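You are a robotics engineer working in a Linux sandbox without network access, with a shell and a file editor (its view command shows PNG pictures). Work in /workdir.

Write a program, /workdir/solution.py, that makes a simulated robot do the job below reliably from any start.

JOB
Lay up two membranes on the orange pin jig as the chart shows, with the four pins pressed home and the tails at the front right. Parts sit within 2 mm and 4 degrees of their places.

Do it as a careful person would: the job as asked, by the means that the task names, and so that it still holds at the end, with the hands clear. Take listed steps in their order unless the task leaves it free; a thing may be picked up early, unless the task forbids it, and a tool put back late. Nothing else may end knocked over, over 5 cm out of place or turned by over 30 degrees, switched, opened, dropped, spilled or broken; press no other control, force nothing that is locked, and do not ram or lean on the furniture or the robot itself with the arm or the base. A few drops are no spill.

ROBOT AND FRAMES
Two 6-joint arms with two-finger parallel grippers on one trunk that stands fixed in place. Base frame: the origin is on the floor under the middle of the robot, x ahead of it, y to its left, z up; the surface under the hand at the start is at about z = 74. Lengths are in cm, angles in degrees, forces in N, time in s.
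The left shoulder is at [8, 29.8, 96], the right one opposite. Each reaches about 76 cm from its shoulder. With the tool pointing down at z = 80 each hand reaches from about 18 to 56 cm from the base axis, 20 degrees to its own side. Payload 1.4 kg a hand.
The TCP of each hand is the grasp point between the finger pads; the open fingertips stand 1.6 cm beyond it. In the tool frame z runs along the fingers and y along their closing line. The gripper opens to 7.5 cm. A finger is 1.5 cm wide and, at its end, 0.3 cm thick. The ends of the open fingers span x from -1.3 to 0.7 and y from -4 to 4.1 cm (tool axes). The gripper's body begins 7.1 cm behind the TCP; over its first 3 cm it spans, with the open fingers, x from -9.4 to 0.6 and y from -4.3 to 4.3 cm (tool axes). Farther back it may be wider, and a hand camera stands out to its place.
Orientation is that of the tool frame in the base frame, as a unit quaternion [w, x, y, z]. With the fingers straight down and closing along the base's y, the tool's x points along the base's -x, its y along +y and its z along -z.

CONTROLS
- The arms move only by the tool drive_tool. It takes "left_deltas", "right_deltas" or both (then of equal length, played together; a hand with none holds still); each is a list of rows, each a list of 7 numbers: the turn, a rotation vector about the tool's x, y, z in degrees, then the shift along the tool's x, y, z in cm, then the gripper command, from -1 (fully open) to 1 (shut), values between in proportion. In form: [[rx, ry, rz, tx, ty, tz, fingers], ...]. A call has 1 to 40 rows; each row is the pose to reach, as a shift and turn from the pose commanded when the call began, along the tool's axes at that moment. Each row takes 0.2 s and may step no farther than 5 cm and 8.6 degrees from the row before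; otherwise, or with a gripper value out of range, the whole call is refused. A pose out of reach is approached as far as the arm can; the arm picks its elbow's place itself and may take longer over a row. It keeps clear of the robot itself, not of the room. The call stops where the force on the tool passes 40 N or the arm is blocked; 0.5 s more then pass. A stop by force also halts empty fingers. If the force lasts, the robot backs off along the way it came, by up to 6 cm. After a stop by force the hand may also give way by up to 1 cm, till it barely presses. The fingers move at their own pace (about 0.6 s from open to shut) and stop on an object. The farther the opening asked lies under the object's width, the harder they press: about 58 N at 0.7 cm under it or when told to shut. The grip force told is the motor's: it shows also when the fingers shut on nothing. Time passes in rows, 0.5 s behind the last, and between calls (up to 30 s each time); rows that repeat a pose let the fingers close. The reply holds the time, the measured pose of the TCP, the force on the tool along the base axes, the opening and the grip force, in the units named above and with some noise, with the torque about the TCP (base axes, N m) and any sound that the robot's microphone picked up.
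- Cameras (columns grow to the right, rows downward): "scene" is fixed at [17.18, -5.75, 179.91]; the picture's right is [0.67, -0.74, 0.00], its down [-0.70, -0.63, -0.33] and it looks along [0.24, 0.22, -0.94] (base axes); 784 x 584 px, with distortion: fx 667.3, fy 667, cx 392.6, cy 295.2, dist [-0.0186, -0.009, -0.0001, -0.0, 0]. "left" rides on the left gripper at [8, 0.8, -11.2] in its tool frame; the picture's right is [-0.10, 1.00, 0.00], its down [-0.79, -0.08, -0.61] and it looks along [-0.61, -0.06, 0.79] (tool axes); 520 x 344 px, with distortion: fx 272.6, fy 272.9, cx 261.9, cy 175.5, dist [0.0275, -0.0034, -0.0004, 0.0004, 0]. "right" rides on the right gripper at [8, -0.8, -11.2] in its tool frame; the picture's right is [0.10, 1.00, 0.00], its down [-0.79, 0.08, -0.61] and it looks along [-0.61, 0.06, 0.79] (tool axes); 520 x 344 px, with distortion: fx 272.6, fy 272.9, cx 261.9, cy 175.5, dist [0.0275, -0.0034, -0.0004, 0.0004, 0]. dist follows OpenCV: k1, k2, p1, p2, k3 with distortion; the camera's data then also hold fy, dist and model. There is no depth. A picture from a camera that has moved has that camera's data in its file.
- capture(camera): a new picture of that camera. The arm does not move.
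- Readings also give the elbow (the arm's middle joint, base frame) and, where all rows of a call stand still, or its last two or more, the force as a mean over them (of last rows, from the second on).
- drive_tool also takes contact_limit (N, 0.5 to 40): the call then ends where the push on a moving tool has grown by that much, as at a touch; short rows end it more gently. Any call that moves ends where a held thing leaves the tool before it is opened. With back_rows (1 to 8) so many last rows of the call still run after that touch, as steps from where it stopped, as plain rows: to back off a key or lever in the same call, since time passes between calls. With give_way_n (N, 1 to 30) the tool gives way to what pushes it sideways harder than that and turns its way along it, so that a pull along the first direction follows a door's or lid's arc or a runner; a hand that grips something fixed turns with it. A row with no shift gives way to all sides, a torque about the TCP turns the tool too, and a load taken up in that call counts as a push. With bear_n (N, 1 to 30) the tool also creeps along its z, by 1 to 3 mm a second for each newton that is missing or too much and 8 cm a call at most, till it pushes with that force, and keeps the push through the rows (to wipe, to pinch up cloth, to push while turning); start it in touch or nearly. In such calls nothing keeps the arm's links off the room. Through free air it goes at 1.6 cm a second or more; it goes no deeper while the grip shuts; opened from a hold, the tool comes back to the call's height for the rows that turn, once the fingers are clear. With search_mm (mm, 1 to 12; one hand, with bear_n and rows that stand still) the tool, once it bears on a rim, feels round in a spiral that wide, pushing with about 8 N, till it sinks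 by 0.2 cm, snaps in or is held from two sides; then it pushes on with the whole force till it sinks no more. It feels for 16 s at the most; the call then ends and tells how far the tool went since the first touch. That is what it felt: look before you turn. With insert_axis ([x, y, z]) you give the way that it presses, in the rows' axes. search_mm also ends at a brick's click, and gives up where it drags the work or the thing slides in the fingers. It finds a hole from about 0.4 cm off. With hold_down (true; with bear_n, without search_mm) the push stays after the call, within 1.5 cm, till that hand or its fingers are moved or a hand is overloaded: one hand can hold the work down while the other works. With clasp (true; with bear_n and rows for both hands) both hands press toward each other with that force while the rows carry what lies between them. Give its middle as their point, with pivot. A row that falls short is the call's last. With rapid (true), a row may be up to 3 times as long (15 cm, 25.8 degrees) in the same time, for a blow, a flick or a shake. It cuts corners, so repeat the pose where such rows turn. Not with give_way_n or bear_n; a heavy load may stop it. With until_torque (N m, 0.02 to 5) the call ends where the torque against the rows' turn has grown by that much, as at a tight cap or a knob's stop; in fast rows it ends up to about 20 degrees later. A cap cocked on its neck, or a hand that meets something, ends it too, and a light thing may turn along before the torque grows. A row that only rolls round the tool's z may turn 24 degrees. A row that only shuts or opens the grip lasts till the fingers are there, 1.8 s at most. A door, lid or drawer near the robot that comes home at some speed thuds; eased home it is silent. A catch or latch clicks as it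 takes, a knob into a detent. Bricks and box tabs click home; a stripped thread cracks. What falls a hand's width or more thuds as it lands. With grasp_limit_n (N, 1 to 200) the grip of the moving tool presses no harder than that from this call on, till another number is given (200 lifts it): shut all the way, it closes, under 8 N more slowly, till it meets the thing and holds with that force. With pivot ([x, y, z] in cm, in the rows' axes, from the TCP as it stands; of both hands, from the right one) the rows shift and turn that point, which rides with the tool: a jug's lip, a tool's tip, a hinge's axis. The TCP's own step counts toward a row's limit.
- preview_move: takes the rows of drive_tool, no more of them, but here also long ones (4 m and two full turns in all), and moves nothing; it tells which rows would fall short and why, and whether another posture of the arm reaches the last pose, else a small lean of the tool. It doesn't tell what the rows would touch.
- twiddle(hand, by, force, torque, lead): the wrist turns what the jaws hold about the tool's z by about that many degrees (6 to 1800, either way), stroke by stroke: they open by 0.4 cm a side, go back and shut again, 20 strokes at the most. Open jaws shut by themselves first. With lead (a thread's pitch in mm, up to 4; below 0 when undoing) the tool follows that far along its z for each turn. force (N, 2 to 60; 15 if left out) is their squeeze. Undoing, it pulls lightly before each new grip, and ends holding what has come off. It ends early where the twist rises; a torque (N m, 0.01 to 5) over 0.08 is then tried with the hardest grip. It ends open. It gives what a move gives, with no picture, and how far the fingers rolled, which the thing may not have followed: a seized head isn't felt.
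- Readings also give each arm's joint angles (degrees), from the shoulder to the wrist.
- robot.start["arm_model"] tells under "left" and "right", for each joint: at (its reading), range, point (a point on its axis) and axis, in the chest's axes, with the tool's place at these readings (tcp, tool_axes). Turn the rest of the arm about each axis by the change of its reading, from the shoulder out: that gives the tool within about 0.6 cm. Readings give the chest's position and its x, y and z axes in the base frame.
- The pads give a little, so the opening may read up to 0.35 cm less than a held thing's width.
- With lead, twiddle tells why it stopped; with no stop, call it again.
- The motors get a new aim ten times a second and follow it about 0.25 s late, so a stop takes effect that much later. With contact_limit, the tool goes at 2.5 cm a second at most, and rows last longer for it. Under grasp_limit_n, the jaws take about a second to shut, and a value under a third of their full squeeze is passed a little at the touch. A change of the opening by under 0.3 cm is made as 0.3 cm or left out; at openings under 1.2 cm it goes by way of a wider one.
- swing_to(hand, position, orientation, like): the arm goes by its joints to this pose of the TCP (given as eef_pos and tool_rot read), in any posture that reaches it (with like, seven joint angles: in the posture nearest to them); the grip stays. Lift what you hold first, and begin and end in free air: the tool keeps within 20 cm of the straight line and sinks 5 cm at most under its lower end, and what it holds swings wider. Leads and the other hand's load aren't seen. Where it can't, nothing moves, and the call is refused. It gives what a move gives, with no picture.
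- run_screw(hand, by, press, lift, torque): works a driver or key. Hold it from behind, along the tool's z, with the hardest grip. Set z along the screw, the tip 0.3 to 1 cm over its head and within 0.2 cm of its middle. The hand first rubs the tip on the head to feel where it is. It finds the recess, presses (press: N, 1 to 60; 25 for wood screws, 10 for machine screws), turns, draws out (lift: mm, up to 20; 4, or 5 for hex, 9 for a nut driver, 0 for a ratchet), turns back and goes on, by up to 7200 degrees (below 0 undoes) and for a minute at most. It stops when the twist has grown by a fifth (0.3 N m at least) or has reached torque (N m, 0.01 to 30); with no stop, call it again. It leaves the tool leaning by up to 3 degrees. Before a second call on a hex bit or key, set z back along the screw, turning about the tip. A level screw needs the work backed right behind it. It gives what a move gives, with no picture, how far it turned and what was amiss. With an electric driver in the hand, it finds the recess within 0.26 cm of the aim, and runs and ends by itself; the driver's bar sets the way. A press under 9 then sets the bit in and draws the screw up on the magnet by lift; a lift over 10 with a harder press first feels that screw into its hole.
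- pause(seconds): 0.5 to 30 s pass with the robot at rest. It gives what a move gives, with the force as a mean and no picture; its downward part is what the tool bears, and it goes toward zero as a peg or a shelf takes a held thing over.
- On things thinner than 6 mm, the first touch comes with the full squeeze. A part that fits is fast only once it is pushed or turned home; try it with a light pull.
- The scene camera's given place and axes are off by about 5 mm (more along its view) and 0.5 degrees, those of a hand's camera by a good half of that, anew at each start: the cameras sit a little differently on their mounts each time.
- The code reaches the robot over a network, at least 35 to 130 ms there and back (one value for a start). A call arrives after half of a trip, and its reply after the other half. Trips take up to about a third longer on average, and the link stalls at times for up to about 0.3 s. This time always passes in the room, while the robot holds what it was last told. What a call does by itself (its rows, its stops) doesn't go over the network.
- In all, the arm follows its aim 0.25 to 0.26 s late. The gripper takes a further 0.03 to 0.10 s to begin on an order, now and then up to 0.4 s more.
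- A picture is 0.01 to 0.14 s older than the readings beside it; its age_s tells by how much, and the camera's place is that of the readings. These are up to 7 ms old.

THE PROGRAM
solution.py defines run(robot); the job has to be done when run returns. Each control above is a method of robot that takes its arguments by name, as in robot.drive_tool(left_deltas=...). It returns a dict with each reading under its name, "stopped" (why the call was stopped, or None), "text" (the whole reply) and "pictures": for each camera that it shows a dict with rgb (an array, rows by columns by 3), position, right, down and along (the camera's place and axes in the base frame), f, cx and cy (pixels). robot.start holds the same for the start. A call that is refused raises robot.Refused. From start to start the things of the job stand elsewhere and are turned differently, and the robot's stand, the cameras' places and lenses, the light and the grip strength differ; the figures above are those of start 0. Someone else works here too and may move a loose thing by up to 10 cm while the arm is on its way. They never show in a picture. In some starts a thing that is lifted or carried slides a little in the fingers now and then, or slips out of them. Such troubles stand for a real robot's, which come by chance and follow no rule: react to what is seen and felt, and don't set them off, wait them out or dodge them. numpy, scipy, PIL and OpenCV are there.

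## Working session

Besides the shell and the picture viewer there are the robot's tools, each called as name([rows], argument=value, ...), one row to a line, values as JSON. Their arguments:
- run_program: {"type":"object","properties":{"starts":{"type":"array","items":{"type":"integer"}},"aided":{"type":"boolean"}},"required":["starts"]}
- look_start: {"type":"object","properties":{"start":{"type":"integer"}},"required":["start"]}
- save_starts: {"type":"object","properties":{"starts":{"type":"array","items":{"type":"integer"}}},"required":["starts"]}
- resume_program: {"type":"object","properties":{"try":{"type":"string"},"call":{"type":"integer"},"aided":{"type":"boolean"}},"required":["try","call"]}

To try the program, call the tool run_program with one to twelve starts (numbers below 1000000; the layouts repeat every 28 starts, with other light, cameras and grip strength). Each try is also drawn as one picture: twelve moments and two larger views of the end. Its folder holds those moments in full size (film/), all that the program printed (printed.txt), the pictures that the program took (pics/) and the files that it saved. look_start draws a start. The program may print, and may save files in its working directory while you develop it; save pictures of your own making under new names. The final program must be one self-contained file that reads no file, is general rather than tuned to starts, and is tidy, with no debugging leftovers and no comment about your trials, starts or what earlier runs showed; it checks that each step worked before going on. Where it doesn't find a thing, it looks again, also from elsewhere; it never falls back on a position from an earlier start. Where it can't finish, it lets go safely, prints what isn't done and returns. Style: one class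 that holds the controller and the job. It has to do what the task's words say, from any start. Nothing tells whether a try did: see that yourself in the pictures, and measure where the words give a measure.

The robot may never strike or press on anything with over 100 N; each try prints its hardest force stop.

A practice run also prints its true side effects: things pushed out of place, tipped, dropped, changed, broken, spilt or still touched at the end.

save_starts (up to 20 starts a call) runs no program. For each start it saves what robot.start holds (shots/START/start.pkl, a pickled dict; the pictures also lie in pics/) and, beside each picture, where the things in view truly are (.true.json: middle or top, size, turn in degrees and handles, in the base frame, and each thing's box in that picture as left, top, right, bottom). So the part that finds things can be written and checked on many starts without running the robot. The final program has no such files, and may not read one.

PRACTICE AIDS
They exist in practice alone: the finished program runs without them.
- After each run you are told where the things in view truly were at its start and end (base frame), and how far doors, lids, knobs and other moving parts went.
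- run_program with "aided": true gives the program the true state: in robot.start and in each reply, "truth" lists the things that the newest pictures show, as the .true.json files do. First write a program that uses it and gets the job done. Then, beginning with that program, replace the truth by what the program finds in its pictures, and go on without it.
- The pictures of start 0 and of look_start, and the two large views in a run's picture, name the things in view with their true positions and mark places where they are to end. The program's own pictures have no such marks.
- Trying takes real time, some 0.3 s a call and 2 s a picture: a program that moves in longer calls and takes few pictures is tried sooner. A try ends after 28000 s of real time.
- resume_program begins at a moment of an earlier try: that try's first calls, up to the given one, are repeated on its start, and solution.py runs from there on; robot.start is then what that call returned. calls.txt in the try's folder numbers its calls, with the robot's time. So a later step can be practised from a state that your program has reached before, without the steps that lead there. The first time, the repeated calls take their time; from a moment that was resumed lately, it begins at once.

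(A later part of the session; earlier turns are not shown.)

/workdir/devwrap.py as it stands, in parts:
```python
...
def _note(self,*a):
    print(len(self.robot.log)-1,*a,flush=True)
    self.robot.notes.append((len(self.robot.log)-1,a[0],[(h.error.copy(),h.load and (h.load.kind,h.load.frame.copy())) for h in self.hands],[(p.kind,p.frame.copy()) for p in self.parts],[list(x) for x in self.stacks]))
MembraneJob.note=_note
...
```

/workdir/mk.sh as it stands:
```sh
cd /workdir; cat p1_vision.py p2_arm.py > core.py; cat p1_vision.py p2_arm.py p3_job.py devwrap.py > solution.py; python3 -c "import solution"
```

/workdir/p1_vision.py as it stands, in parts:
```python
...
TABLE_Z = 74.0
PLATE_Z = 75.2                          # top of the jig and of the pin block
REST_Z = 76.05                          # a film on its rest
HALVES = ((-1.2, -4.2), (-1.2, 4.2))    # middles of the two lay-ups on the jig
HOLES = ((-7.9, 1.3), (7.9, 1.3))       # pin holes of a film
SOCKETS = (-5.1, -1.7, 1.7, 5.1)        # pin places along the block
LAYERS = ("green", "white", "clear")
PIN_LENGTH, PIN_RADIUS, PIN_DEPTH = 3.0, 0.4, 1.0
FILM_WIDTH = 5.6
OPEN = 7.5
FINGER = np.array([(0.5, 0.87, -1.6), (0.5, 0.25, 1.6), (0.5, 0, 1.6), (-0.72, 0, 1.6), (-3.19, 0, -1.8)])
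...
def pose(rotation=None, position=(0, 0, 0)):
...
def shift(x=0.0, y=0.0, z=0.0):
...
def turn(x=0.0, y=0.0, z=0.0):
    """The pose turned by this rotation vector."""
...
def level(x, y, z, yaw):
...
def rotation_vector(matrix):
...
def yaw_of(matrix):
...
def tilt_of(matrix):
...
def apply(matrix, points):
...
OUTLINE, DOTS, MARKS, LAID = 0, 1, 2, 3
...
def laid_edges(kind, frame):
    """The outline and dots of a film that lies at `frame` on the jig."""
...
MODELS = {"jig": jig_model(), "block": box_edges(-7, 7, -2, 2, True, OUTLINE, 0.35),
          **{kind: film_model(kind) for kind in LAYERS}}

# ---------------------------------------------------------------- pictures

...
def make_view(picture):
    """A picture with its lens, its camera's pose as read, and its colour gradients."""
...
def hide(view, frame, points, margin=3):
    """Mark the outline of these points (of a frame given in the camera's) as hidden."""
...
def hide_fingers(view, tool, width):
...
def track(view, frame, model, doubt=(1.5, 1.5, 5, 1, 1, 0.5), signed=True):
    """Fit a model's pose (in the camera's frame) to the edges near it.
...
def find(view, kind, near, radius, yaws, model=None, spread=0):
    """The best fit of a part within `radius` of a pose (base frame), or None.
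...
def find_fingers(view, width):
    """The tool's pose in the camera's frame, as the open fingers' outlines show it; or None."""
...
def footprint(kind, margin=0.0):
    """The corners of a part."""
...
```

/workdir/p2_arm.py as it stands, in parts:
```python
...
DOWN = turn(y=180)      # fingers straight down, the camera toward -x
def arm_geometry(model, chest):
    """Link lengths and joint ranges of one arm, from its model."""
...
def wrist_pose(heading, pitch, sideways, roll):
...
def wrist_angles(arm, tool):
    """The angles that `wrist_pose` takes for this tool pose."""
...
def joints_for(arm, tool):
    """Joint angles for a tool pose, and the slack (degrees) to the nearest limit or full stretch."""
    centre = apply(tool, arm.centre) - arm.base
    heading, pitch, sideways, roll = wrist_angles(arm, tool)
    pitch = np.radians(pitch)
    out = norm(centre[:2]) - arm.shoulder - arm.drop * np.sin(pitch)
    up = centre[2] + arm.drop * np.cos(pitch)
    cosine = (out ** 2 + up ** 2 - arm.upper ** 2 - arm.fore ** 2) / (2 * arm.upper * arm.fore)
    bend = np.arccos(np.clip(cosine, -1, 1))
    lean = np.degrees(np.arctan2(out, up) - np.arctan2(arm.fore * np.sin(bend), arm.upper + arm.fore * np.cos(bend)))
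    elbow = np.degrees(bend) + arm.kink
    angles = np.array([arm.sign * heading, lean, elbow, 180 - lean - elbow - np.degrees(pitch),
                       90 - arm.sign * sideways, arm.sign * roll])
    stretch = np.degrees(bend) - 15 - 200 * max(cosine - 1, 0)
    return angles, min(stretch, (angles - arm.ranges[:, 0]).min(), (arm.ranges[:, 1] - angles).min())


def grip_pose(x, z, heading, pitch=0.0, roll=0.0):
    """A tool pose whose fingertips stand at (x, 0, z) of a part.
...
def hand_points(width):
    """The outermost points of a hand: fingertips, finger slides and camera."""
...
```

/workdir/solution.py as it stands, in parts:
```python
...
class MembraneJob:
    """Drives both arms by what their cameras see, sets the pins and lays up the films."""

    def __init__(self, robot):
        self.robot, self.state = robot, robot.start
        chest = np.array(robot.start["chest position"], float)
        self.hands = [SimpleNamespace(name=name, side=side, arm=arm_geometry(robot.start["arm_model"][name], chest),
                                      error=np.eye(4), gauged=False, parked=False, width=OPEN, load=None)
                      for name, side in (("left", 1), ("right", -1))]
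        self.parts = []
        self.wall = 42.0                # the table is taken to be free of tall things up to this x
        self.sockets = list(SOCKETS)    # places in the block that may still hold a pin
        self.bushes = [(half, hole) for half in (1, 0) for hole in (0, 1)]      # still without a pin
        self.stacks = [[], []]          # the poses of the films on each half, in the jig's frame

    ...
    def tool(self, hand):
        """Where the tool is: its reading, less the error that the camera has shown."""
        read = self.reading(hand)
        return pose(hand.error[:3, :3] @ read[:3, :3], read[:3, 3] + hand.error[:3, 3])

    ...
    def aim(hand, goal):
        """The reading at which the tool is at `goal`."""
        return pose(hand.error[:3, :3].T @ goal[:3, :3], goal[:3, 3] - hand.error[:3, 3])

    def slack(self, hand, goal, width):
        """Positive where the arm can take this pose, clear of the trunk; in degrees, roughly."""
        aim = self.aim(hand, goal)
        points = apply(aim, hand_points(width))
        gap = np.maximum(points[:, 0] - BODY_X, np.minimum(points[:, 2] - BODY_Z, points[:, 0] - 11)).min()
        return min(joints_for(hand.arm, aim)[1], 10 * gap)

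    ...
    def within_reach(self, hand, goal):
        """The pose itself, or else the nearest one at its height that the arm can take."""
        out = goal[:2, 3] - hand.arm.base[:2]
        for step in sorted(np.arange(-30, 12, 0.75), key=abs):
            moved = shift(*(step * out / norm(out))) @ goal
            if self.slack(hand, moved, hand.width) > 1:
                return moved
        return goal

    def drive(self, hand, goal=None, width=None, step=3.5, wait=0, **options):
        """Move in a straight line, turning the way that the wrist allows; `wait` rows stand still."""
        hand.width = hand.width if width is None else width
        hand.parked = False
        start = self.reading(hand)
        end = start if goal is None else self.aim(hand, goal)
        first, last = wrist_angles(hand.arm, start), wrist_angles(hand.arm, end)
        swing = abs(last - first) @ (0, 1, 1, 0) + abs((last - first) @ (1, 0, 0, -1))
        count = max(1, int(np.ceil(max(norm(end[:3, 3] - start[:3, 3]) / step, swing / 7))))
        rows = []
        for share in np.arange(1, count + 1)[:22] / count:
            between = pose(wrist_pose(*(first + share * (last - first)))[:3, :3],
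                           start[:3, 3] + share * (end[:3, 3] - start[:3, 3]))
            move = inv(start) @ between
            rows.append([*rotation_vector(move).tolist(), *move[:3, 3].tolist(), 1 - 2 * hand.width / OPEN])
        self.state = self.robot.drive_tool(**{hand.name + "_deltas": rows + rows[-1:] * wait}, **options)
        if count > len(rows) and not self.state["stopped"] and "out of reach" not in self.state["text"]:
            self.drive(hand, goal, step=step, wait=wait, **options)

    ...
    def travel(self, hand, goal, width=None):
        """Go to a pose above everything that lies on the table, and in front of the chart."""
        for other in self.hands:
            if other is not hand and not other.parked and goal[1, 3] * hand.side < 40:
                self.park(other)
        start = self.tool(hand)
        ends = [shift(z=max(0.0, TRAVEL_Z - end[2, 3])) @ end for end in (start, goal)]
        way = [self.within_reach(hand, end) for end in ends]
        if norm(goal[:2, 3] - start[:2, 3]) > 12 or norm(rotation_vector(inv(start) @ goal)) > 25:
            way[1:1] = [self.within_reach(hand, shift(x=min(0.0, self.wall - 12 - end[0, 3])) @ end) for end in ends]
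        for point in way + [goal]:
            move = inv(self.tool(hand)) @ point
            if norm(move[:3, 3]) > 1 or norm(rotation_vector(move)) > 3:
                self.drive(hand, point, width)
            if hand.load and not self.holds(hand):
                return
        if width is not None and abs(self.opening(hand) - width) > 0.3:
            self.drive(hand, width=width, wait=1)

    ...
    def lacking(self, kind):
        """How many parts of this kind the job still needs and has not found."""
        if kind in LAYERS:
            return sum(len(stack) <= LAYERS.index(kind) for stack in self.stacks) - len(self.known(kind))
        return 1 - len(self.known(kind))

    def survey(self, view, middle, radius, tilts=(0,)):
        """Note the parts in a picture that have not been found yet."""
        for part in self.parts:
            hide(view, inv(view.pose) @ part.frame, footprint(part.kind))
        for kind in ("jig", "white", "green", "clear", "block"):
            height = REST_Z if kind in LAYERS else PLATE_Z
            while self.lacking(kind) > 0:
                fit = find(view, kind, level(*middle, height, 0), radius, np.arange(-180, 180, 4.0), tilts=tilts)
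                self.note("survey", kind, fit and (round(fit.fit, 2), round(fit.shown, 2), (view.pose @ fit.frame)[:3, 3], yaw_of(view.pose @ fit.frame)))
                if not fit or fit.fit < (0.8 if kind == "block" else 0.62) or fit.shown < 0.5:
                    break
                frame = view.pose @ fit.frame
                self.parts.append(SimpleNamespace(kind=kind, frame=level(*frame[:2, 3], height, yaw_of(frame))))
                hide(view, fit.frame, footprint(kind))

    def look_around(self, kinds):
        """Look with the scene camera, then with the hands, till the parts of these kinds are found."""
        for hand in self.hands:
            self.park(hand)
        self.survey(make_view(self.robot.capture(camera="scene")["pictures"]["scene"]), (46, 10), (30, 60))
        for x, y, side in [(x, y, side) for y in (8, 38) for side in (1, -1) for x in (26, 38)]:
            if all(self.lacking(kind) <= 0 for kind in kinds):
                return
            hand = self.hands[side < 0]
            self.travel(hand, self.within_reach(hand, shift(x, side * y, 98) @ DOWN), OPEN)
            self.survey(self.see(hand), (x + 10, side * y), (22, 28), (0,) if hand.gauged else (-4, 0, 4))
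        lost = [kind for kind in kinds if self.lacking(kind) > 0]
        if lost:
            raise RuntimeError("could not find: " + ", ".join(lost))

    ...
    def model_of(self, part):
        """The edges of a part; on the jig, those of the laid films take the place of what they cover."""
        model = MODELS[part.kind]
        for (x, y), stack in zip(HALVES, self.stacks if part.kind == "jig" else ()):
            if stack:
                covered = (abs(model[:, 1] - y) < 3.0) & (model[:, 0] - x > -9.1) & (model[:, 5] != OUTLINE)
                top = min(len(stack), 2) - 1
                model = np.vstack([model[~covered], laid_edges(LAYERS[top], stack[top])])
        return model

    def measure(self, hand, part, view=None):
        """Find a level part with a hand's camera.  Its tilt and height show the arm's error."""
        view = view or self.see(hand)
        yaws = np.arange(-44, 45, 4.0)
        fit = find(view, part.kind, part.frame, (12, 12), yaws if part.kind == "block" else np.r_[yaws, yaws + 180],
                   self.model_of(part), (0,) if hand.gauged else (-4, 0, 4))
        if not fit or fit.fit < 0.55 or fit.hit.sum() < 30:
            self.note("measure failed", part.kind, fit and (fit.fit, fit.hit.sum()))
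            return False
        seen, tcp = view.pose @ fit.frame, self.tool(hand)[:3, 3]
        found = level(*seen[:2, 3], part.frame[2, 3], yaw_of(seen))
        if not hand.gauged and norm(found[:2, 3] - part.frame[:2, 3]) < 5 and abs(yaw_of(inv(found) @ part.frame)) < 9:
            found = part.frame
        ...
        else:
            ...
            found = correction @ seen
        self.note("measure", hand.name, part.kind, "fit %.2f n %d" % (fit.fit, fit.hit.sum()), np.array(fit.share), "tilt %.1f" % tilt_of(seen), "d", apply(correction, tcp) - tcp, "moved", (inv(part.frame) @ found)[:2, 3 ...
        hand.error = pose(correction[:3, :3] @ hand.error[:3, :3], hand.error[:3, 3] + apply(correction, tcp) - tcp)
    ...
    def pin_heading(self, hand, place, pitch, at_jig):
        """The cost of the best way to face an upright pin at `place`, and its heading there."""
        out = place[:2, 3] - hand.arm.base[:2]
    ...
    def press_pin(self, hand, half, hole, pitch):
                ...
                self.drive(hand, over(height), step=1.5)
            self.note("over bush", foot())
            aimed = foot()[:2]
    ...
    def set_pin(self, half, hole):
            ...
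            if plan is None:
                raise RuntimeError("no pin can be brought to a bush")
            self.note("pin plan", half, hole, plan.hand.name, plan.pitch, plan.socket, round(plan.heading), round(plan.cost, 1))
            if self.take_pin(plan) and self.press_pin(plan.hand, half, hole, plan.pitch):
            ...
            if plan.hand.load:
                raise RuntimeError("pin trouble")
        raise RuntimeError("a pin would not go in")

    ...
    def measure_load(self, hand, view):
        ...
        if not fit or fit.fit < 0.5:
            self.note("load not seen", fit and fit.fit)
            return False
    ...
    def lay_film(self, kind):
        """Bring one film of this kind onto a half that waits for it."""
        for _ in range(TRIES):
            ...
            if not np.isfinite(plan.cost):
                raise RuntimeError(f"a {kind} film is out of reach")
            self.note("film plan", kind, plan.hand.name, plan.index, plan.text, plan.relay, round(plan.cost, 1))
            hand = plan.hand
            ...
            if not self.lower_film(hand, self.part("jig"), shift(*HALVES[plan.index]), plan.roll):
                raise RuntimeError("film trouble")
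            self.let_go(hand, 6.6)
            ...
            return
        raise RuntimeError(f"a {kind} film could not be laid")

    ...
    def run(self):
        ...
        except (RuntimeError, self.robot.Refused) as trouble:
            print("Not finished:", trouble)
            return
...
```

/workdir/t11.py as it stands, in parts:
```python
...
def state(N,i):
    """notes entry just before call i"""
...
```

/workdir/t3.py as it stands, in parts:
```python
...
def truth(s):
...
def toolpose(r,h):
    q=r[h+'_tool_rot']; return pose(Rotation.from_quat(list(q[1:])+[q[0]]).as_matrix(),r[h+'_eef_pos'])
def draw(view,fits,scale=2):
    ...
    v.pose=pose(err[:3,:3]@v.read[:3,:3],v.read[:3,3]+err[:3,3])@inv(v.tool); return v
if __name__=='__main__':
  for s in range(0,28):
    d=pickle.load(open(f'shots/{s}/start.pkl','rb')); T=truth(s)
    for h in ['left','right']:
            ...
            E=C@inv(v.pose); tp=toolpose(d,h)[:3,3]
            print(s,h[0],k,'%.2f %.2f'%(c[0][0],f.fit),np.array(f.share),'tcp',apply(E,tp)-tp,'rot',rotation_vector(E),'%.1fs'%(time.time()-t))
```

```bash
cd /workdir && python3 - <<'E'
s=open('p2_arm.py').read()
s=s.replace('''    """Joint angles for a tool pose, and the slack (degrees) to the nearest limit or full stretch."""''','''    """Joint angles for a tool pose, and the slack to the nearest limit: degrees, or 3.5 a cm of reach."""''')
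s=s.replace('''    stretch = np.degrees(bend) - 15 - 200 * max(cosine - 1, 0)
''','''    stretch = 3.5 * (arm.upper + arm.fore - 0.2 - np.hypot(out, up))
''')
open('p2_arm.py','w').write(s)
E
cat > p3_job.py <<'E'


# ---------------------------------------------------------------- the job

TRAVEL_Z = 83.5                         # the TCP's height between places
BODY_X, BODY_Z = 16.7, 86.0             # the hands keep ahead of the trunk, or above it
FILM_SQUEEZE, FULL_SQUEEZE, PIN_PUSH = 10, 200, 28
FILM_GAP, PIN_GAP = 7.0, 2.6            # openings of the fingers round a film and a pin
TRIES = 12


class MembraneJob:
    """Drives both arms by what their cameras see, sets the pins and lays up the films."""

    def __init__(self, robot):
        self.robot, self.state = robot, robot.start
        chest = np.array(robot.start["chest position"], float)
        self.hands = [SimpleNamespace(name=name, side=side, arm=arm_geometry(robot.start["arm_model"][name], chest),
                                      error=np.eye(4), gauged=False, parked=False, width=OPEN, load=None, mounts=[])
                      for name, side in (("left", 1), ("right", -1))]
        for hand in self.hands:
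            hand.mount = inv(make_view(robot.start["pictures"][hand.name]).pose) @ self.reading(hand)
            self.see(hand, robot.start)
        self.parts = []
        self.wall = 42.0                # the table is taken to be free of tall things up to this x
        self.sockets = list(SOCKETS)    # places in the block that may still hold a pin
        self.bushes = [(half, hole) for half in (1, 0) for hole in (0, 1)]      # still without a pin
        self.stacks = [[], []]          # the poses of the films on each half, in the jig's frame

    # ------------------------------------------------------------ moving

    def reading(self, hand):
        w, x, y, z = self.state[hand.name + "_tool_rot"]
        return pose(Rotation.from_quat([x, y, z, w]).as_matrix(), self.state[hand.name + "_eef_pos"])

    def opening(self, hand):
        return self.state[hand.name + "_width"]

    def tool(self, hand):
        """Where the tool is: its reading, less the error that the camera has shown."""
        read = self.reading(hand)
        return pose(hand.error[:3, :3] @ read[:3, :3], read[:3, 3] + hand.error[:3, 3])

    @staticmethod
    def aim(hand, goal):
        """The reading at which the tool is at `goal`."""
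        return pose(hand.error[:3, :3].T @ goal[:3, :3], goal[:3, 3] - hand.error[:3, 3])

    def slack(self, hand, goal, width):
        """Positive where the arm can take this pose, clear of the trunk; in degrees, roughly."""
        aim = self.aim(hand, goal)
        points = apply(aim, hand_points(width))
        gap = np.maximum(points[:, 0] - BODY_X, np.minimum(points[:, 2] - BODY_Z, points[:, 0] - 11)).min()
        return min(joints_for(hand.arm, aim)[1], 10 * gap)

    def strain(self, hand, goals, width):
        """The cost of working at these poses: none with room to spare, endless beyond the arm's limits."""
        slack = min(self.slack(hand, goal, width) for goal in goals)
        points = apply(goals[0], hand_points(width))
        clear = (points[:, 0] < self.wall + 0.35 * (points[:, 2] - TABLE_Z)) | (points[:, 2] < TABLE_Z + 5)
        aside = self.known("jig") and abs(goals[0][1, 3] - self.known("jig")[0].frame[1, 3]) > 24
        return max(0, 13 - slack) ** 2 / 25 if slack > 1 and (aside or clear.all()) else np.inf

    def within_reach(self, hand, goal, spare=1):
        """The pose itself, or else the nearest one at its height that the arm can take."""
        out = goal[:2, 3] - hand.arm.base[:2]
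        for step in sorted(np.arange(-30, 12, 0.75), key=abs):
            moved = shift(*(step * out / norm(out))) @ goal
            if self.slack(hand, moved, hand.width) > spare:
                return moved
        return goal

    def drive(self, hand, goal=None, width=None, step=3.5, wait=0, **options):
        """Move in a straight line, turning the way that the wrist allows; `wait` rows stand still."""
        hand.width = hand.width if width is None else width
        hand.parked = False
        start = self.reading(hand)
        end = start if goal is None else self.aim(hand, goal)
        first, last = wrist_angles(hand.arm, start), wrist_angles(hand.arm, end)
        swing = abs(last - first) @ (0, 1, 1, 0) + abs((last - first) @ (1, 0, 0, -1))
        count = max(1, int(np.ceil(max(norm(end[:3, 3] - start[:3, 3]) / step, swing / 7))))
        rows = []
        for share in np.arange(1, count + 1)[:22] / count:
            between = pose(wrist_pose(*(first + share * (last - first)))[:3, :3],
                           start[:3, 3] + share * (end[:3, 3] - start[:3, 3]))
            move = inv(start) @ between
            rows.append([*rotation_vector(move).tolist(), *move[:3, 3].tolist(), 1 - 2 * hand.width / OPEN])
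        self.state = self.robot.drive_tool(**{hand.name + "_deltas": rows + rows[-1:] * wait}, **options)
        if hand.load and not self.holds(hand, hand.load.kind):
            self.note("slipped", hand.load.kind, self.opening(hand), self.tool(hand)[:3, 3])
            self.lose(hand)
        elif count > len(rows) and not self.state["stopped"] and "out of reach" not in self.state["text"]:
            self.drive(hand, goal, step=step, wait=wait, **options)

    def holds(self, hand, kind):
        """Whether a part of this kind is between the shut fingers."""
        return -0.5 < self.opening(hand) - GRIP_WIDTHS[kind] < 0.7

    def lose(self, hand):
        """Note that the load now lies somewhere under the hand."""
        last = self.tool(hand) @ hand.load.frame
        if hand.load.kind in LAYERS:
            self.add(hand.load.kind, level(*last[:2, 3], PLATE_Z, yaw_of(last)), loose=True)
        hand.load = None

    def travel(self, hand, goal, width=None):
        """Go to a pose above everything that lies on the table, and in front of the chart."""
        for other in self.hands:
            if other is not hand and not other.parked and goal[1, 3] * hand.side < 40:
                self.park(other)
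        start, load = self.tool(hand), hand.load
        ends = [shift(z=max(0.0, TRAVEL_Z - end[2, 3])) @ end for end in (start, goal)]
        if norm(goal[:2, 3] - start[:2, 3]) > 12 or norm(rotation_vector(inv(start) @ goal)) > 25:
            ends[1:1] = [shift(x=min(0.0, self.wall - 12 - end[0, 3])) @ end for end in ends]
        for count, point in enumerate(ends + [goal]):
            point = self.within_reach(hand, point)
            move = inv(self.tool(hand)) @ point
            if hand.load is load and (norm(move[:3, 3]) > 1 or norm(rotation_vector(move)) > 3):
                self.drive(hand, point, width if count else None)
        if width is not None and abs(self.opening(hand) - width) > 0.3:
            self.drive(hand, width=width, wait=1)

    def rise(self, hand, height):
        self.drive(hand, shift(z=height) @ self.tool(hand), step=1.0)

    def let_go(self, hand, width):
        hand.load = None
        self.drive(hand, width=width, wait=2)
        self.rise(hand, 3)

    def park(self, hand):
        if not hand.parked:
            self.travel(hand, shift(25, 45 * hand.side, 98) @ DOWN)
            hand.parked = True

    # ------------------------------------------------------------ looking

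    def see(self, hand, reply=None):
        """A picture of a hand's camera.  The first few with open fingers show how it sits on its mount."""
        view = make_view((reply or self.robot.capture(camera=hand.name))["pictures"][hand.name])
        view.tool = hand.mount
        if len(hand.mounts) < 5 and not hand.load and self.opening(hand) > FILM_GAP - 0.2:
            mount = find_fingers(view, self.opening(hand))
            if mount is not None:
                hand.mounts.append(mount[:3, 3])
                view.tool = hand.mount = pose(mount[:3, :3], np.median(hand.mounts, axis=0))
                self.note("mount", hand.name, mount[:3, 3])
        view.pose = self.tool(hand) @ inv(view.tool)
        hide_fingers(view, view.tool, self.opening(hand))
        return view

    def add(self, kind, frame, loose=False):
        self.parts.append(SimpleNamespace(kind=kind, frame=frame, loose=loose))
        return self.parts[-1]

    def forget(self, part):
        self.parts = [other for other in self.parts if other is not part]

    def known(self, kind):
        return [part for part in self.parts if part.kind == kind]

    def lacking(self, kind):
        """How many parts of this kind the job still needs and has not found."""
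        if kind in LAYERS:
            return sum(len(stack) <= LAYERS.index(kind) for stack in self.stacks) - len(self.known(kind))
        return 1 - len(self.known(kind))

    def survey(self, view, middle, radius, spread=0):
        """Note the parts in a picture that have not been found yet."""
        for part in self.parts:
            hide(view, inv(view.pose) @ part.frame, footprint(part.kind))
        for kind in ("jig", "white", "green", "clear", "block"):
            height = REST_Z if kind in LAYERS else PLATE_Z
            while self.lacking(kind) > 0:
                fit = find(view, kind, level(*middle, height, 0), radius, np.arange(-180, 180, 4.0), spread=spread)
                self.note("survey", kind, fit and (round(fit.fit, 2), round(fit.shown, 2), (view.pose @ fit.frame)[:3, 3], yaw_of(view.pose @ fit.frame)))
                if not fit or fit.fit < (0.8 if kind == "block" else 0.62) or fit.shown < 0.5:
                    break
                frame = view.pose @ fit.frame
                self.add(kind, level(*frame[:2, 3], height, yaw_of(frame)))
                hide(view, fit.frame, footprint(kind))

    def look_around(self, kinds):
        """Look with the scene camera, then with the hands, till the parts of these kinds are found."""
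        for hand in self.hands:
            self.park(hand)
        self.survey(make_view(self.robot.capture(camera="scene")["pictures"]["scene"]), (46, 10), (30, 60))
        for x, y, side in [(x, y, side) for y in (8, 38) for side in (1, -1) for x in (26, 38)]:
            if all(self.lacking(kind) <= 0 for kind in kinds):
                return
            hand = self.hands[side < 0]
            self.travel(hand, shift(x, side * y, 98) @ DOWN, OPEN)
            self.survey(self.see(hand), (x + 10, side * y), (22, 28), 4)
        lost = [kind for kind in kinds if self.lacking(kind) > 0]
        if lost:
            raise RuntimeError("could not find: " + ", ".join(lost))

    def part(self, kind):
        if not self.known(kind):
            self.look_around([kind])
        return self.known(kind)[0]

    def model_of(self, part):
        """The edges of a part; on the jig, those of the laid films take the place of what they cover."""
        model = MODELS[part.kind]
        for (x, y), stack in zip(HALVES, self.stacks if part.kind == "jig" else ()):
            if stack:
                covered = (abs(model[:, 1] - y) < 3.0) & (model[:, 0] - x > -9.1) & (model[:, 5] != OUTLINE)
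                top = min(len(stack), 2) - 1
                model = np.vstack([model[~covered], laid_edges(LAYERS[top], stack[top])])
        return model

    def measure(self, hand, part, view=None):
        """Find a part with a hand's camera.  The tilt and height of the jig or block show the arm's error."""
        view = view or self.see(hand)
        yaws = np.arange(-44, 45, 4.0)
        if part.kind != "block" and not any(self.stacks):
            yaws = np.r_[yaws, yaws + 180]
        fit = None
        for spread in (0, 5, 10) if part.loose else (0, 5):
            if not fit or fit.fit < 0.85:
                found = find(view, part.kind, part.frame, (12, 12), yaws, self.model_of(part), spread)
                fit = max(filter(None, (fit, found)), key=lambda fit: fit.score, default=None)
        if not fit or fit.fit < 0.55 or fit.hit.sum() < 30:
            self.note("measure failed", hand.name, part.kind, fit and (fit.fit, fit.hit.sum()))
            return False
        seen, tcp = view.pose @ fit.frame, self.tool(hand)[:3, 3]
        found = level(*seen[:2, 3], PLATE_Z, yaw_of(seen))
        if part.kind in LAYERS:
            correction = np.eye(4)
        elif not hand.gauged and norm(found[:2, 3] - part.frame[:2, 3]) < 5 and abs(yaw_of(inv(found) @ part.frame)) < 9:
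            correction = part.frame @ inv(seen)
        else:
            correction = shift(*tcp) @ pose((found @ inv(seen))[:3, :3]) @ shift(*-tcp)
            correction[2, 3] += PLATE_Z - (correction @ seen)[2, 3]
        self.note("measure", hand.name, part.kind, "fit %.2f n %d" % (fit.fit, fit.hit.sum()), np.array(fit.share), "tilt %.1f" % tilt_of(seen), "d", apply(correction, tcp) - tcp, "moved", (inv(part.frame) @ correction @ seen)[:3, 3], "%.1f" % yaw_of(inv(part.frame) @ correction @ seen))
        hand.error = pose(correction[:3, :3] @ hand.error[:3, :3], hand.error[:3, 3] + apply(correction, tcp) - tcp)
        hand.gauged, part.frame = True, correction @ seen
        view.pose = self.tool(hand) @ inv(view.tool)
        if part.kind == "jig":
            self.wall = max(self.wall, apply(part.frame, footprint("jig"))[:, 0].max() + 2)
        return True

    def look_at(self, hand, part):
        """Measure a part from a good height, empty-handed; forget it if it is not there."""
        out = part.frame[:2, 3] - hand.arm.base[:2]
        above = level(*part.frame[:3, 3], np.degrees(np.arctan2(out[1], out[0]))) @ shift(-2)
        for aside, height in ((0, 12), (35, 15), (-35, 15)):
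            self.travel(hand, self.within_reach(hand, above @ grip_pose(0, height, aside, 10), 14), OPEN)
            if self.measure(hand, part):
                return True
        self.forget(part)
        return False

    def approach(self, hand, part, grip, width):
        """Lower the open hand to `grip` (a pose in the part's frame), or onto what the part lies on.

        Gives up where the part is not where the grip was planned for."""
        planned, gap = part.frame, np.inf
        self.travel(hand, shift(z=7) @ part.frame @ grip, width)
        for count, height in enumerate((2.2, 0, 0, 0, 0)):
            if not self.measure(hand, part):
                self.look_at(hand, part)
                return False
            moved, goal = inv(planned) @ part.frame, part.frame @ grip
            if norm(moved[:2, 3]) > 2.5 or norm(rotation_vector(moved)) > 9 or self.slack(hand, goal, width) < -1:
                return False
            miss, last_gap = inv(goal) @ self.tool(hand), gap
            gap = (self.tool(hand) - goal)[2, 3]
            aside = norm((self.tool(hand) - goal)[:2, 3])
            blocked = count > 2 and gap > max(0.25, last_gap - 0.15)
            if (abs(gap) < 0.2 and aside < 0.2 and norm(rotation_vector(miss)) < 1.5) or blocked or count == 4:
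                break
            self.drive(hand, shift(z=height) @ goal, step=1.5, wait=1)
        self.note("approached", count, "%.2f %.2f" % (gap, aside), rotation_vector(miss), blocked, self.state[hand.name + "_force"])
        return aside < 0.5

    # ------------------------------------------------------------ pins

    def bush(self, half, hole):
        return self.part("jig").frame @ shift(*HALVES[half]) @ shift(*HOLES[hole])

    def pin_heading(self, hand, place, pitch, in_row=False):
        """The cost of the best way to face an upright pin at `place`, and its heading there."""
        out = place[:2, 3] - hand.arm.base[:2]
        radial = np.degrees(np.arctan2(out[1], out[0])) - yaw_of(place)
        choices = []
        for aside in range(-105, 106, 15):
            goals = [place @ grip_pose(0, height, radial + aside, pitch) for height in (0.5, 3.5)]
            lengthwise = in_row * abs(np.cos(np.radians(radial + aside)))
            choices.append((abs(aside) / 90 + lengthwise + self.strain(hand, goals, PIN_GAP), radial + aside))
        return min(choices)

    def plan_pin(self, half, hole):
        plans = []
        for hand, pitch in itertools.product(self.hands, (0, 10, 20, 28, 35)):
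            cost = self.pin_heading(hand, self.bush(half, hole), pitch)[0] + abs(pitch - 10) / 10
            for socket in self.sockets if np.isfinite(cost) else ():
                extra, heading = self.pin_heading(hand, self.part("block").frame @ shift(socket), pitch, True)
                plans.append(SimpleNamespace(cost=cost + extra - 0.5 * (not hand.parked), hand=hand, pitch=pitch,
                                             socket=socket, heading=heading))
        return min((plan for plan in plans if np.isfinite(plan.cost)), key=lambda plan: plan.cost, default=None)

    def take_pin(self, plan):
        hand, block = plan.hand, self.part("block")
        if not self.approach(hand, block, shift(plan.socket) @ grip_pose(0, 0.5, plan.heading, plan.pitch), PIN_GAP):
            return False
        self.drive(hand, width=0, wait=3, grasp_limit_n=FULL_SQUEEZE)
        self.sockets.remove(plan.socket)
        if not self.holds(hand, "pin"):
            self.let_go(hand, PIN_GAP)
            return False
        self.measure(hand, block)
        foot = inv(self.tool(hand)) @ block.frame @ shift(plan.socket, 0, -PIN_DEPTH)
        self.note("pin", foot[:3, 3], foot[:3, 2], self.opening(hand))
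        upward = turn(y=np.degrees(np.arctan2(foot[0, 2], foot[2, 2])))
        hand.load = SimpleNamespace(kind="pin", frame=shift(foot[0, 3], 0, foot[2, 3]) @ upward)
        self.rise(hand, 2.5)
        return True

    def press_pin(self, hand, half, hole, pitch):
        """Feel the held pin into a bush and press it till it snaps home."""
        heading = self.pin_heading(hand, self.bush(half, hole), pitch)[1]
        jig, pin = self.part("jig"), hand.load
        spots = np.array(list(itertools.product(np.linspace(-0.5, 0.5, 21), repeat=2)))
        chances = 1 / (1 + (spots ** 2).sum(1) / 0.15 ** 2) ** 2

        def lower(spot, height, step):
            self.drive(hand, self.bush(half, hole) @ level(*spot, height, heading) @ inv(pin.frame), step=step, wait=1)

        def look():
            if hand.load and self.measure(hand, jig):
                return (inv(self.bush(half, hole)) @ self.tool(hand) @ pin.frame)[:3, 3]

        self.travel(hand, self.bush(half, hole) @ level(0, 0, 5, heading) @ inv(pin.frame))
        foot = look()
        for attempt in range(2 * TRIES):
            spot = spots[chances.argmax()]
            for height in (1.3, 0.5, 0.3, 0.25, 0.2, 0.2)[attempt > 0:]:
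                if foot is None or foot[2] < -0.15 or (0.08 < foot[2] < 0.5 and norm(foot[:2] - spot) < 0.1):
                    break
                lower(spot, height, 1.5)
                foot = look()
            self.note("over bush", spot, foot)
            for _ in range(2):
                if foot is not None and foot[2] > -0.15:
                    lower(spot, -0.35, 0.3)
                    foot = look()
                    self.note("pecked", foot, self.state[hand.name + "_force"])
            if foot is None:
                return False
            if foot[2] < -0.15 or attempt % 4 == 3:
                downward = self.tool(hand)[:3, :3].T @ (0, 0, -1)
                self.drive(hand, wait=9, bear_n=PIN_PUSH, search_mm=4, insert_axis=downward.tolist())
                snapped = "snap" in self.state["text"]
                foot = look()
                self.note("pressed", snapped, foot)
                if foot is None or snapped or foot[2] < 0.15 - PIN_DEPTH:
                    return snapped or foot is not None
            chances *= 1 - 0.9 * np.exp(-((spots - foot[:2]) ** 2).sum(1) / 0.13 ** 2)
            self.rise(hand, 1.2 - foot[2])
            foot = look()
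        return False

    def set_pin(self, half, hole):
        for _ in range(TRIES):
            plan = self.plan_pin(half, hole)
            if plan is None:
                raise RuntimeError("no pin can be brought to a bush")
            self.note("pin plan", half, hole, plan.hand.name, plan.pitch, plan.socket, round(plan.heading), round(plan.cost, 1))
            if self.take_pin(plan) and self.press_pin(plan.hand, half, hole, plan.pitch):
                self.let_go(plan.hand, PIN_GAP)
                self.bushes.remove((half, hole))
                return
            if plan.hand.load:
                raise RuntimeError("pin trouble")
        raise RuntimeError("a pin would not go in")

    # ------------------------------------------------------------ films

    def half(self, index):
        return self.part("jig").frame @ shift(*HALVES[index])

    def plan_lean(self, hand, place, grip):
        """The cost of the best lean of a film, held by `grip`, over a place, and that lean as a pose."""
        best = (np.inf, np.eye(4))
        for cost, roll, pitch in LEANS:
            lean = shift(y=HOLES[0][1]) @ turn(roll, pitch) @ shift(y=-HOLES[0][1])
            if cost < best[0] and abs((lean @ grip)[2, 1]) < 0.27:
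                cost += self.strain(hand, [place @ shift(z=height) @ lean @ grip for height in (1, 3)], FILM_GAP)
                best = min(best, (cost, lean), key=lambda entry: entry[0])
        return best

    def plan_film(self, hand, film, index):
        """The easiest grip with which a hand can take a film to a half of the jig."""
        best = SimpleNamespace(cost=np.inf, film=film, index=index)
        if max(norm(frame[:2, 3] - hand.arm.base[:2]) for frame in (film.frame, self.half(index))) > 70:
            return best
        grips = sorted((abs(x) / 3 + abs(pitch) / 10 + abs(roll) / (0.3 if film.loose else 2), x, heading, pitch, roll)
                       for x in (0, -2.5, 2.5, -5, 5) for heading in (0, 180)
                       for pitch in (0, 10, 20, 28, -10, -20) for roll in (0, 5, -5, 10, -10))
        for cost, x, heading, pitch, roll in grips:
            if cost >= best.cost:
                break
            grip = grip_pose(x, -0.5 if film.loose else -0.85, heading, pitch, roll)
            cost += self.strain(hand, [shift(z=height) @ film.frame @ grip for height in (0, 2)], FILM_GAP)
            if cost < best.cost:
                cost += self.plan_lean(hand, self.half(index), grip)[0]
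            if cost < best.cost:
                best = SimpleNamespace(cost=cost, film=film, index=index, hand=hand, grip=grip)
                best.text = (x, heading, pitch, roll)  # dev
        return best

    def plan_layer(self, kind):
        """A plan for each film of this kind that is still to be laid, the easiest first."""
        halves = [index for index in (0, 1) if len(self.stacks[index]) == LAYERS.index(kind)]
        choices = [[min((self.plan_film(hand, film, index) for hand in self.hands), key=lambda plan: plan.cost)
                    for film, index in zip(self.known(kind), order)] for order in itertools.permutations(halves)]
        plans = min(choices, key=lambda plans: sum(min(plan.cost, 100) for plan in plans))
        return sorted(plans, key=lambda plan: (not plan.film.loose, plan.cost))

    def measure_load(self, hand, view):
        """See whether the held film has slid in the fingers, and hide it in the picture."""
        load, fits = hand.load, []
        for tip, sink in ((0, 0), (0, -0.5), (5, 0), (-5, 0), (10, 0), (-10, 0), (17, 0), (-17, 0)):
            tipped = shift(z=1.1) @ turn(y=tip) @ shift(z=-1.1)
            fit = track(view, view.tool @ tipped @ load.frame @ shift(z=sink), MODELS[load.kind],
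                        (2, 4, 1, 0.4, 0.15, 0.4), signed=False)
            if fit and fit.fit > 0.5:
                fit.score -= abs(tip) + 6 * abs(sink)
                fits.append(fit)
        fit = max(fits, key=lambda fit: fit.score, default=None)
        self.note("load", load.kind, *(("fit %.2f" % fit.fit, np.array(fit.share), (inv(view.tool @ load.frame) @ fit.frame)[:3, 3], rotation_vector(inv(view.tool @ load.frame) @ fit.frame)) if fit else ("not seen",)))
        if fit:
            load.frame = inv(view.tool) @ fit.frame
        hide(view, view.tool @ load.frame, MODELS[load.kind][:, :3])

    def take_film(self, plan):
        hand, film = plan.hand, plan.film
        if not self.approach(hand, film, plan.grip, FILM_GAP):
            return False
        self.drive(hand, width=0, wait=3, grasp_limit_n=FILM_SQUEEZE)
        if not self.holds(hand, film.kind):
            self.note("empty grip", self.opening(hand))
            self.let_go(hand, FILM_GAP)
            film.loose = True
            return False
        self.forget(film)
        frame = inv(self.tool(hand)) @ film.frame
        hand.load = SimpleNamespace(kind=film.kind, frame=shift(y=-(frame @ shift(inv(frame)[0, 3]))[1, 3]) @ frame)
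        self.measure_load(hand, self.see(hand))
        self.rise(hand, 2)
        return hand.load is not None

    def lower_film(self, hand, index):
        """Line the held film up over a half and thread its holes onto the pins."""
        jig, film, holes = self.part("jig"), hand.load, np.c_[HOLES, (0, 0)]

        def over(height):
            lean = self.plan_lean(hand, self.half(index), inv(film.frame))[1]
            return self.half(index) @ shift(z=height) @ lean @ inv(film.frame)

        def look():
            if not hand.load:
                return None
            view = self.see(hand)
            self.measure_load(hand, view)
            if not self.measure(hand, jig, view):
                return None
            miss = apply(inv(self.half(index)) @ self.tool(hand) @ film.frame, holes) - holes
            self.note("holes", miss.ravel())
            return norm(miss[:, :2], axis=1).max(), miss[:, 2].min(), miss[:, 2].max()

        self.travel(hand, over(7))
        for attempt in range(TRIES):
            miss = look()
            if miss is None:
                return False
            if miss[0] > 0.15 + 0.02 * attempt or miss[1] > 3.1:
                self.drive(hand, over(2.7), step=1.5, wait=1)
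                continue
            tips = apply(over(0), [(x, y, 1.6) for x in (-0.7, 0.5) for y in (-3, 3)])
            low = max(0.6, PLATE_Z + 0.2 - tips[:, 2].min())
            for _ in range(2):
                self.drive(hand, over(low), step=0.5, wait=1)
                miss = look()
                if miss is None:
                    return False
                if miss[0] > 0.35 or miss[2] < low + 0.3:
                    break
            if miss[0] < 0.35 and miss[2] < 1.85:
                return True
            self.rise(hand, 2.3)
        return False

    def check_film(self, hand, kind, index):
        """See whether the film that was let go lies flat on its pins; else note where it is."""
        self.drive(hand, self.within_reach(hand, shift(z=4) @ self.tool(hand)), OPEN)
        view, jig = self.see(hand), self.part("jig")
        self.measure(hand, jig, view)
        place, holes = shift(z=0.08 * (LAYERS.index(kind) + 1)), np.c_[HOLES, (0, 0)]
        fits = []
        for left, right in ((0, 0), (1.9, 0), (0, 1.9), (1.9, 1.9), (1, 0), (0, 1)):
            guess = place @ shift(z=(left + right) / 2) @ turn(y=3.6 * (left - right))
            fit = track(view, inv(view.pose) @ self.half(index) @ guess, MODELS[kind], (3, 3, 2, 0.5, 0.5, 0.5), False)
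            self.note("  laid?", left, right, fit and (round(fit.fit, 2), round(fit.score), (apply(inv(self.half(index)) @ view.pose @ fit.frame, holes) - holes).ravel()))
            fits += [fit] if fit else []
        fit = max(fits, key=lambda fit: fit.score)
        found = inv(self.half(index)) @ view.pose @ fit.frame
        miss = apply(found, holes) - holes
        self.note("laid", kind, "fit %.2f" % fit.fit, np.array(fit.share), miss.ravel())
        self.stacks[index].append(shift(*HALVES[index]) @ level(*found[:2, 3], place[2, 3], yaw_of(found)))
        return True

    def lay_film(self, kind):
        """Bring one film of this kind onto a half that waits for it."""
        for _ in range(TRIES):
            if self.lacking(kind) > 0:
                self.look_around([kind])
            plan = self.plan_layer(kind)[0]
            if not np.isfinite(plan.cost):
                raise RuntimeError(f"a {kind} film is out of reach")
            self.note("film plan", kind, plan.hand.name, plan.index, plan.text, plan.film.loose, round(plan.cost, 1))
            hand = plan.hand
            if not self.take_film(plan):
                continue
            if self.lower_film(hand, plan.index):
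                self.let_go(hand, 6.6)
                if self.check_film(hand, kind, plan.index):
                    return
            elif hand.load:
                raise RuntimeError("film trouble")
        raise RuntimeError(f"a {kind} film could not be laid")

    # ------------------------------------------------------------ the whole job

    def prepare(self):
        self.look_around(("jig", "block") + LAYERS)
        for hand in self.hands[::-1]:
            for _ in range(3):
                if self.look_at(hand, self.part("jig")):
                    break

    def run(self):
        try:
            self.prepare()
            for half, hole in list(self.bushes):
                self.set_pin(half, hole)
            for kind in LAYERS:
                self.lay_film(kind)
                self.lay_film(kind)
        except (RuntimeError, self.robot.Refused) as trouble:
            print("Not finished:", trouble)
            return
        for hand in self.hands:
            self.park(hand)


def run(robot):
    MembraneJob(robot).run()
E
python3 - <<'E'
s=open('/workdir/p1_vision.py').read()
s=s.replace('''FILM_WIDTH = 5.6
''','''GRIP_WIDTHS = {"pin": 0.8, "jig": 5.3, **dict.fromkeys(LAYERS, 5.6)}
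''')
open('/workdir/p1_vision.py','w').write(s)
s=open('/workdir/p3_job.py').read()
s=s.replace('''TRIES = 12
''','''TRIES = 12
LEANS = sorted((abs(roll) / 3 + 2 * abs(pitch), roll, pitch)        # of a film over its pins: cost, roll, pitch
               for roll in (0, 5, -5, 10, -10, 15, -15) for pitch in (0, 3, -3))
''')
open('/workdir/p3_job.py','w').write(s)
s=open('/workdir/devwrap.py').read()
s=s.replace("for p in self.parts],[list(x) for x in self.stacks]))","for p in getattr(self,'parts',[])],[list(x) for x in getattr(self,'stacks',[])],[getattr(h,'mount',None) for h in self.hands]))")
open('/workdir/devwrap.py','w').write(s)
E
sh mk.sh; cat > t15.py <<'E'
import sys,pickle,json,time
from solution import *
from t3 import truth
MembraneJob.note=lambda *a:None
def job(s):
    d=pickle.load(open(f'shots/{s}/start.pkl','rb'))
    J=MembraneJob(SimpleNamespace(start=d)); 
    for k,F in truth(s): J.add(k,F)
    if not J.known('jig') or not J.known('block') or len(J.parts)<8:
        J.survey(make_view(d['pictures']['scene']),(46,10),(30,60))
    jig=J.known('jig')[0]
    if abs(yaw_of(jig.frame)+90)>90: jig.frame=jig.frame@turn(z=180)
    J.wall=apply(jig.frame,footprint('jig'))[:,0].max()+2
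    return J
if __name__=='__main__':
  for s in map(int,sys.argv[1:]) if sys.argv[1:] else range(28):
    J=job(s); t=time.time(); out=[]
    pins=[J.plan_pin(*b) for b in J.bushes]
    for n,kind in enumerate(LAYERS):
        J.stacks=[[0]*n,[0]*n]
        out+=['%s%s%d %.1f %s'%(kind[0],p.hand.name[0],p.index,p.cost,str(p.text).replace(' ','')) if np.isfinite(p.cost) else kind[0]+' INF'+str(p.film.frame[:2,3].round()) for p in J.plan_layer(kind)]
    print(s,J.known('jig')[0].frame[:2,3],' '.join('%.1f'%p.cost if p else 'INF' for p in pins),'|',' '.join(o for o in out if 'INF' in o or float(o.split()[1])>2.5),'%.0fs'%(time.time()-t))
E
python3 t15.py
```

```text
0 [48.5 19. ] -0.4 1.0 -0.4 -0.4 | gr0 9.8 (5,180,28,10) wl1 2.8 (5,180,10,0) wl0 2.8 (0,0,28,0) cl1 4.6 (-5,0,28,0) 8s
1 [53.5 -1. ] 1.7 1.8 0.1 0.4 | gr1 8.6 (5,0,-10,10) wr1 6.7 (5,0,-20,0) cr1 6.7 (5,0,-20,0) 7s
2 [52.9  2.2] 1.0 2.5 0.0 1.0 | gl1 4.3 (-2.5,0,28,0) wl1 4.5 (-2.5,0,28,0) cl1 4.3 (-2.5,0,28,0) 8s
3 [43.5  9. ] 0.2 1.2 0.2 0.2 |  3s
4 [38.5 19. ] 0.6 0.6 0.6 0.6 | gr0 3.6 (0,180,28,0) 4s
5 [43.5  9. ] 0.3 1.2 0.3 0.2 | gr0 4.9 (0,180,20,5) 3s
6 [43.5 14. ] 0.3 0.3 0.3 0.3 | gr0 2.9 (0,180,28,0) wl1 3.2 (0,0,28,0) cr0 2.9 (0,180,28,0) 6s
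7 [48.5  9. ] -0.2 1.5 -0.3 -0.3 | gr0 2.9 (0,180,28,0) wr0 2.9 (0,180,28,0) cr0 2.9 (0,180,28,0) 6s
8 [43.5 -1. ] 0.0 0.1 0.0 0.1 |  3s
9 [51.5 10.2] 0.7 2.0 -0.0 1.0 | gl1 2.6 (0,0,20,0) gr0 6.7 (2.5,180,28,5) wl1 4.0 (-2.5,0,28,0) cl1 2.7 (0,0,20,0) cr0 5.3 (5,0,-20,0) 7s
10 [43.5 14. ] 0.1 0.1 0.1 0.1 | gr0 2.9 (0,180,28,0) cr0 2.9 (0,180,28,0) 4s
11 [43.5 14. ] 0.7 0.7 0.7 0.7 | gr0 2.9 (0,180,28,0) cr0 2.9 (0,180,28,0) 3s
12 [48.5  4. ] 1.1 2.1 -0.0 0.1 |  4s
13 [48.5  4. ] 1.0 1.8 0.0 0.0 | wl1 3.3 (0,180,-10,0) wr0 3.7 (0,180,10,0) cr0 2.7 (2.5,180,10,0) 5s
14 [43.5 19. ] -0.4 -0.4 -0.4 -0.4 | gr0 4.5 (5,180,28,0) cl1 3.1 (0,0,28,0) 4s
15 [48.5  4. ] 0.9 2.0 -0.1 0.1 | gr0 4.1 (0,180,10,5) wr0 2.6 (0,180,20,0) wl1 11.2 (0,0,10,10) 5s
16 [38.5  9. ] 0.8 0.8 0.8 0.6 | wr1 2.8 (0,180,28,0) cl1 6.7 (-5,180,0,-10) 2s
17 [48.5  4. ] 1.1 2.0 0.0 0.0 | wl1 2.8 (0,0,28,0) 4s
18 [43.5 14. ] -0.3 -0.3 -0.3 -0.3 | gr0 2.9 (0,180,28,0) cr0 2.9 (0,180,28,0) 4s
19 [48.5  9. ] -0.1 1.7 -0.2 -0.2 | gr0 6.2 (0,180,28,5) wr0 2.9 (0,180,28,0) wl1 5.0 (0,0,0,10) cr0 2.9 (0,180,28,0) 5s
20 [46.9  6. ] -0.2 2.1 -0.2 0.5 | cl1 3.6 (0,0,0,0) 4s
21 [53.5 19. ] 0.9 1.7 -0.1 -0.1 | g INF[ 67. -13.] wl0 7.2 (-5,0,28,5) w INF[61. 55.] cr0 14.4 (5,180,28,5) 3s
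22 [48.5  4. ] 1.2 1.6 0.2 -0.2 | wr1 6.2 (5,180,28,0) 4s
23 [48.5 19. ] -0.3 0.7 -0.3 -0.3 | gl1 6.0 (-5,0,28,0) wl1 2.7 (0,180,20,0) cl1 2.8 (0,0,28,0) 11s
24 [45.8  7. ] 0.0 1.4 0.0 0.0 |  3s
25 [47.1  5. ] 0.1 1.6 0.1 -0.1 |  4s
26 [38.5  9. ] 0.6 0.6 0.6 0.6 |  2s
27 [48.5 14. ] -0.3 0.7 -0.3 -0.3 | gr0 8.5 (0,180,28,10) wl0 4.3 (-2.5,0,28,0) cr0 4.6 (5,180,28,0) 7s
```

```bash
cd /workdir && cat > exp1.py <<'E'

def _force(self,hand,tag):
    self.state=self.robot.pause(seconds=0.6); print(tag,self.state[hand.name+'_force'],self.state[hand.name+'_wrist_torque'],self.opening(hand))
def _jig(self):
    jig=self.part("jig"); hand=self.hands[1]
    pin=[t for t in self.robot.start['truth'] if t['name']=='register pin' and t['centre'][2]<75.6]
    P=level(33.3,10.2,74,0)
    for hd,h in ((50,10),(50,5),(90,5),(10,5)):
        self.travel(hand,P@grip_pose(0,h,hd,10),2.6); v=self.see(hand); self.measure(hand,jig,v)
    end=-1 if jig.frame[1,0]>0 else 1
    g=shift(y=1.35)@grip_pose(end*12.55,-1.0,0,0)
    if not (self.approach(hand,jig,g,7.0) or self.approach(hand,jig,g,7.0)): return
    self.drive(hand,width=0,wait=3,grasp_limit_n=200); _force(self,hand,'shut')
    self.measure(hand,jig); F=jig.frame
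    self.rise(hand,2); _force(self,hand,'up2'); self.see(hand)
    self.rise(hand,2); _force(self,hand,'up4'); self.see(hand); self.robot.capture(camera='scene')
    for a in (-20,-45):
        self.drive(hand,shift(x=-3,z=4)@F@turn(z=a)@g,step=1.5); self.see(hand)
    self.robot.capture(camera='scene')
    self.drive(hand,shift(x=-1,y=-2)@F@turn(z=-36)@g,step=1.0)
    self.let_go(hand,7.0); self.park(hand)
def _rest(self):
    hand=self.hands[1]
    w=min(self.known('white'),key=lambda p:p.frame[1,3]); c=min(self.known('clear'),key=lambda p:p.frame[1,3])
    self.look_at(hand,w)
    g=shift(y=4.5)@grip_pose(0,-1.4,0,0)
    print(self.approach(hand,w,g,0.0))
    _force(self,hand,'down'); self.see(hand)
    print('tool',(inv(w.frame)@self.tool(hand))[:3,3])
    self.drive(hand,wait=5,bear_n=12); _force(self,hand,'bear'); self.measure(hand,w); print('tool',(inv(w.frame)@self.tool(hand))[:3,3])
    for k in range(3):
        self.drive(hand,w.frame@shift(y=-1.5)@inv(w.frame)@self.tool(hand),step=.5,bear_n=12); self.measure(hand,w); print('tool',(inv(w.frame)@self.tool(hand))[:3,3],self.state['right_force'])
        if (inv(w.frame)@self.tool(hand))[1,3]<3.6: break
    self.rise(hand,4); self.park(hand)
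def _run(self):
    self.prepare()
    (_jig if yaw_of(self.part('jig').frame)>0 else _rest)(self)
MembraneJob.run=_run
E
cat p1_vision.py p2_arm.py p3_job.py devwrap.py exp1.py > solution.py
```

```text
(no output)
```

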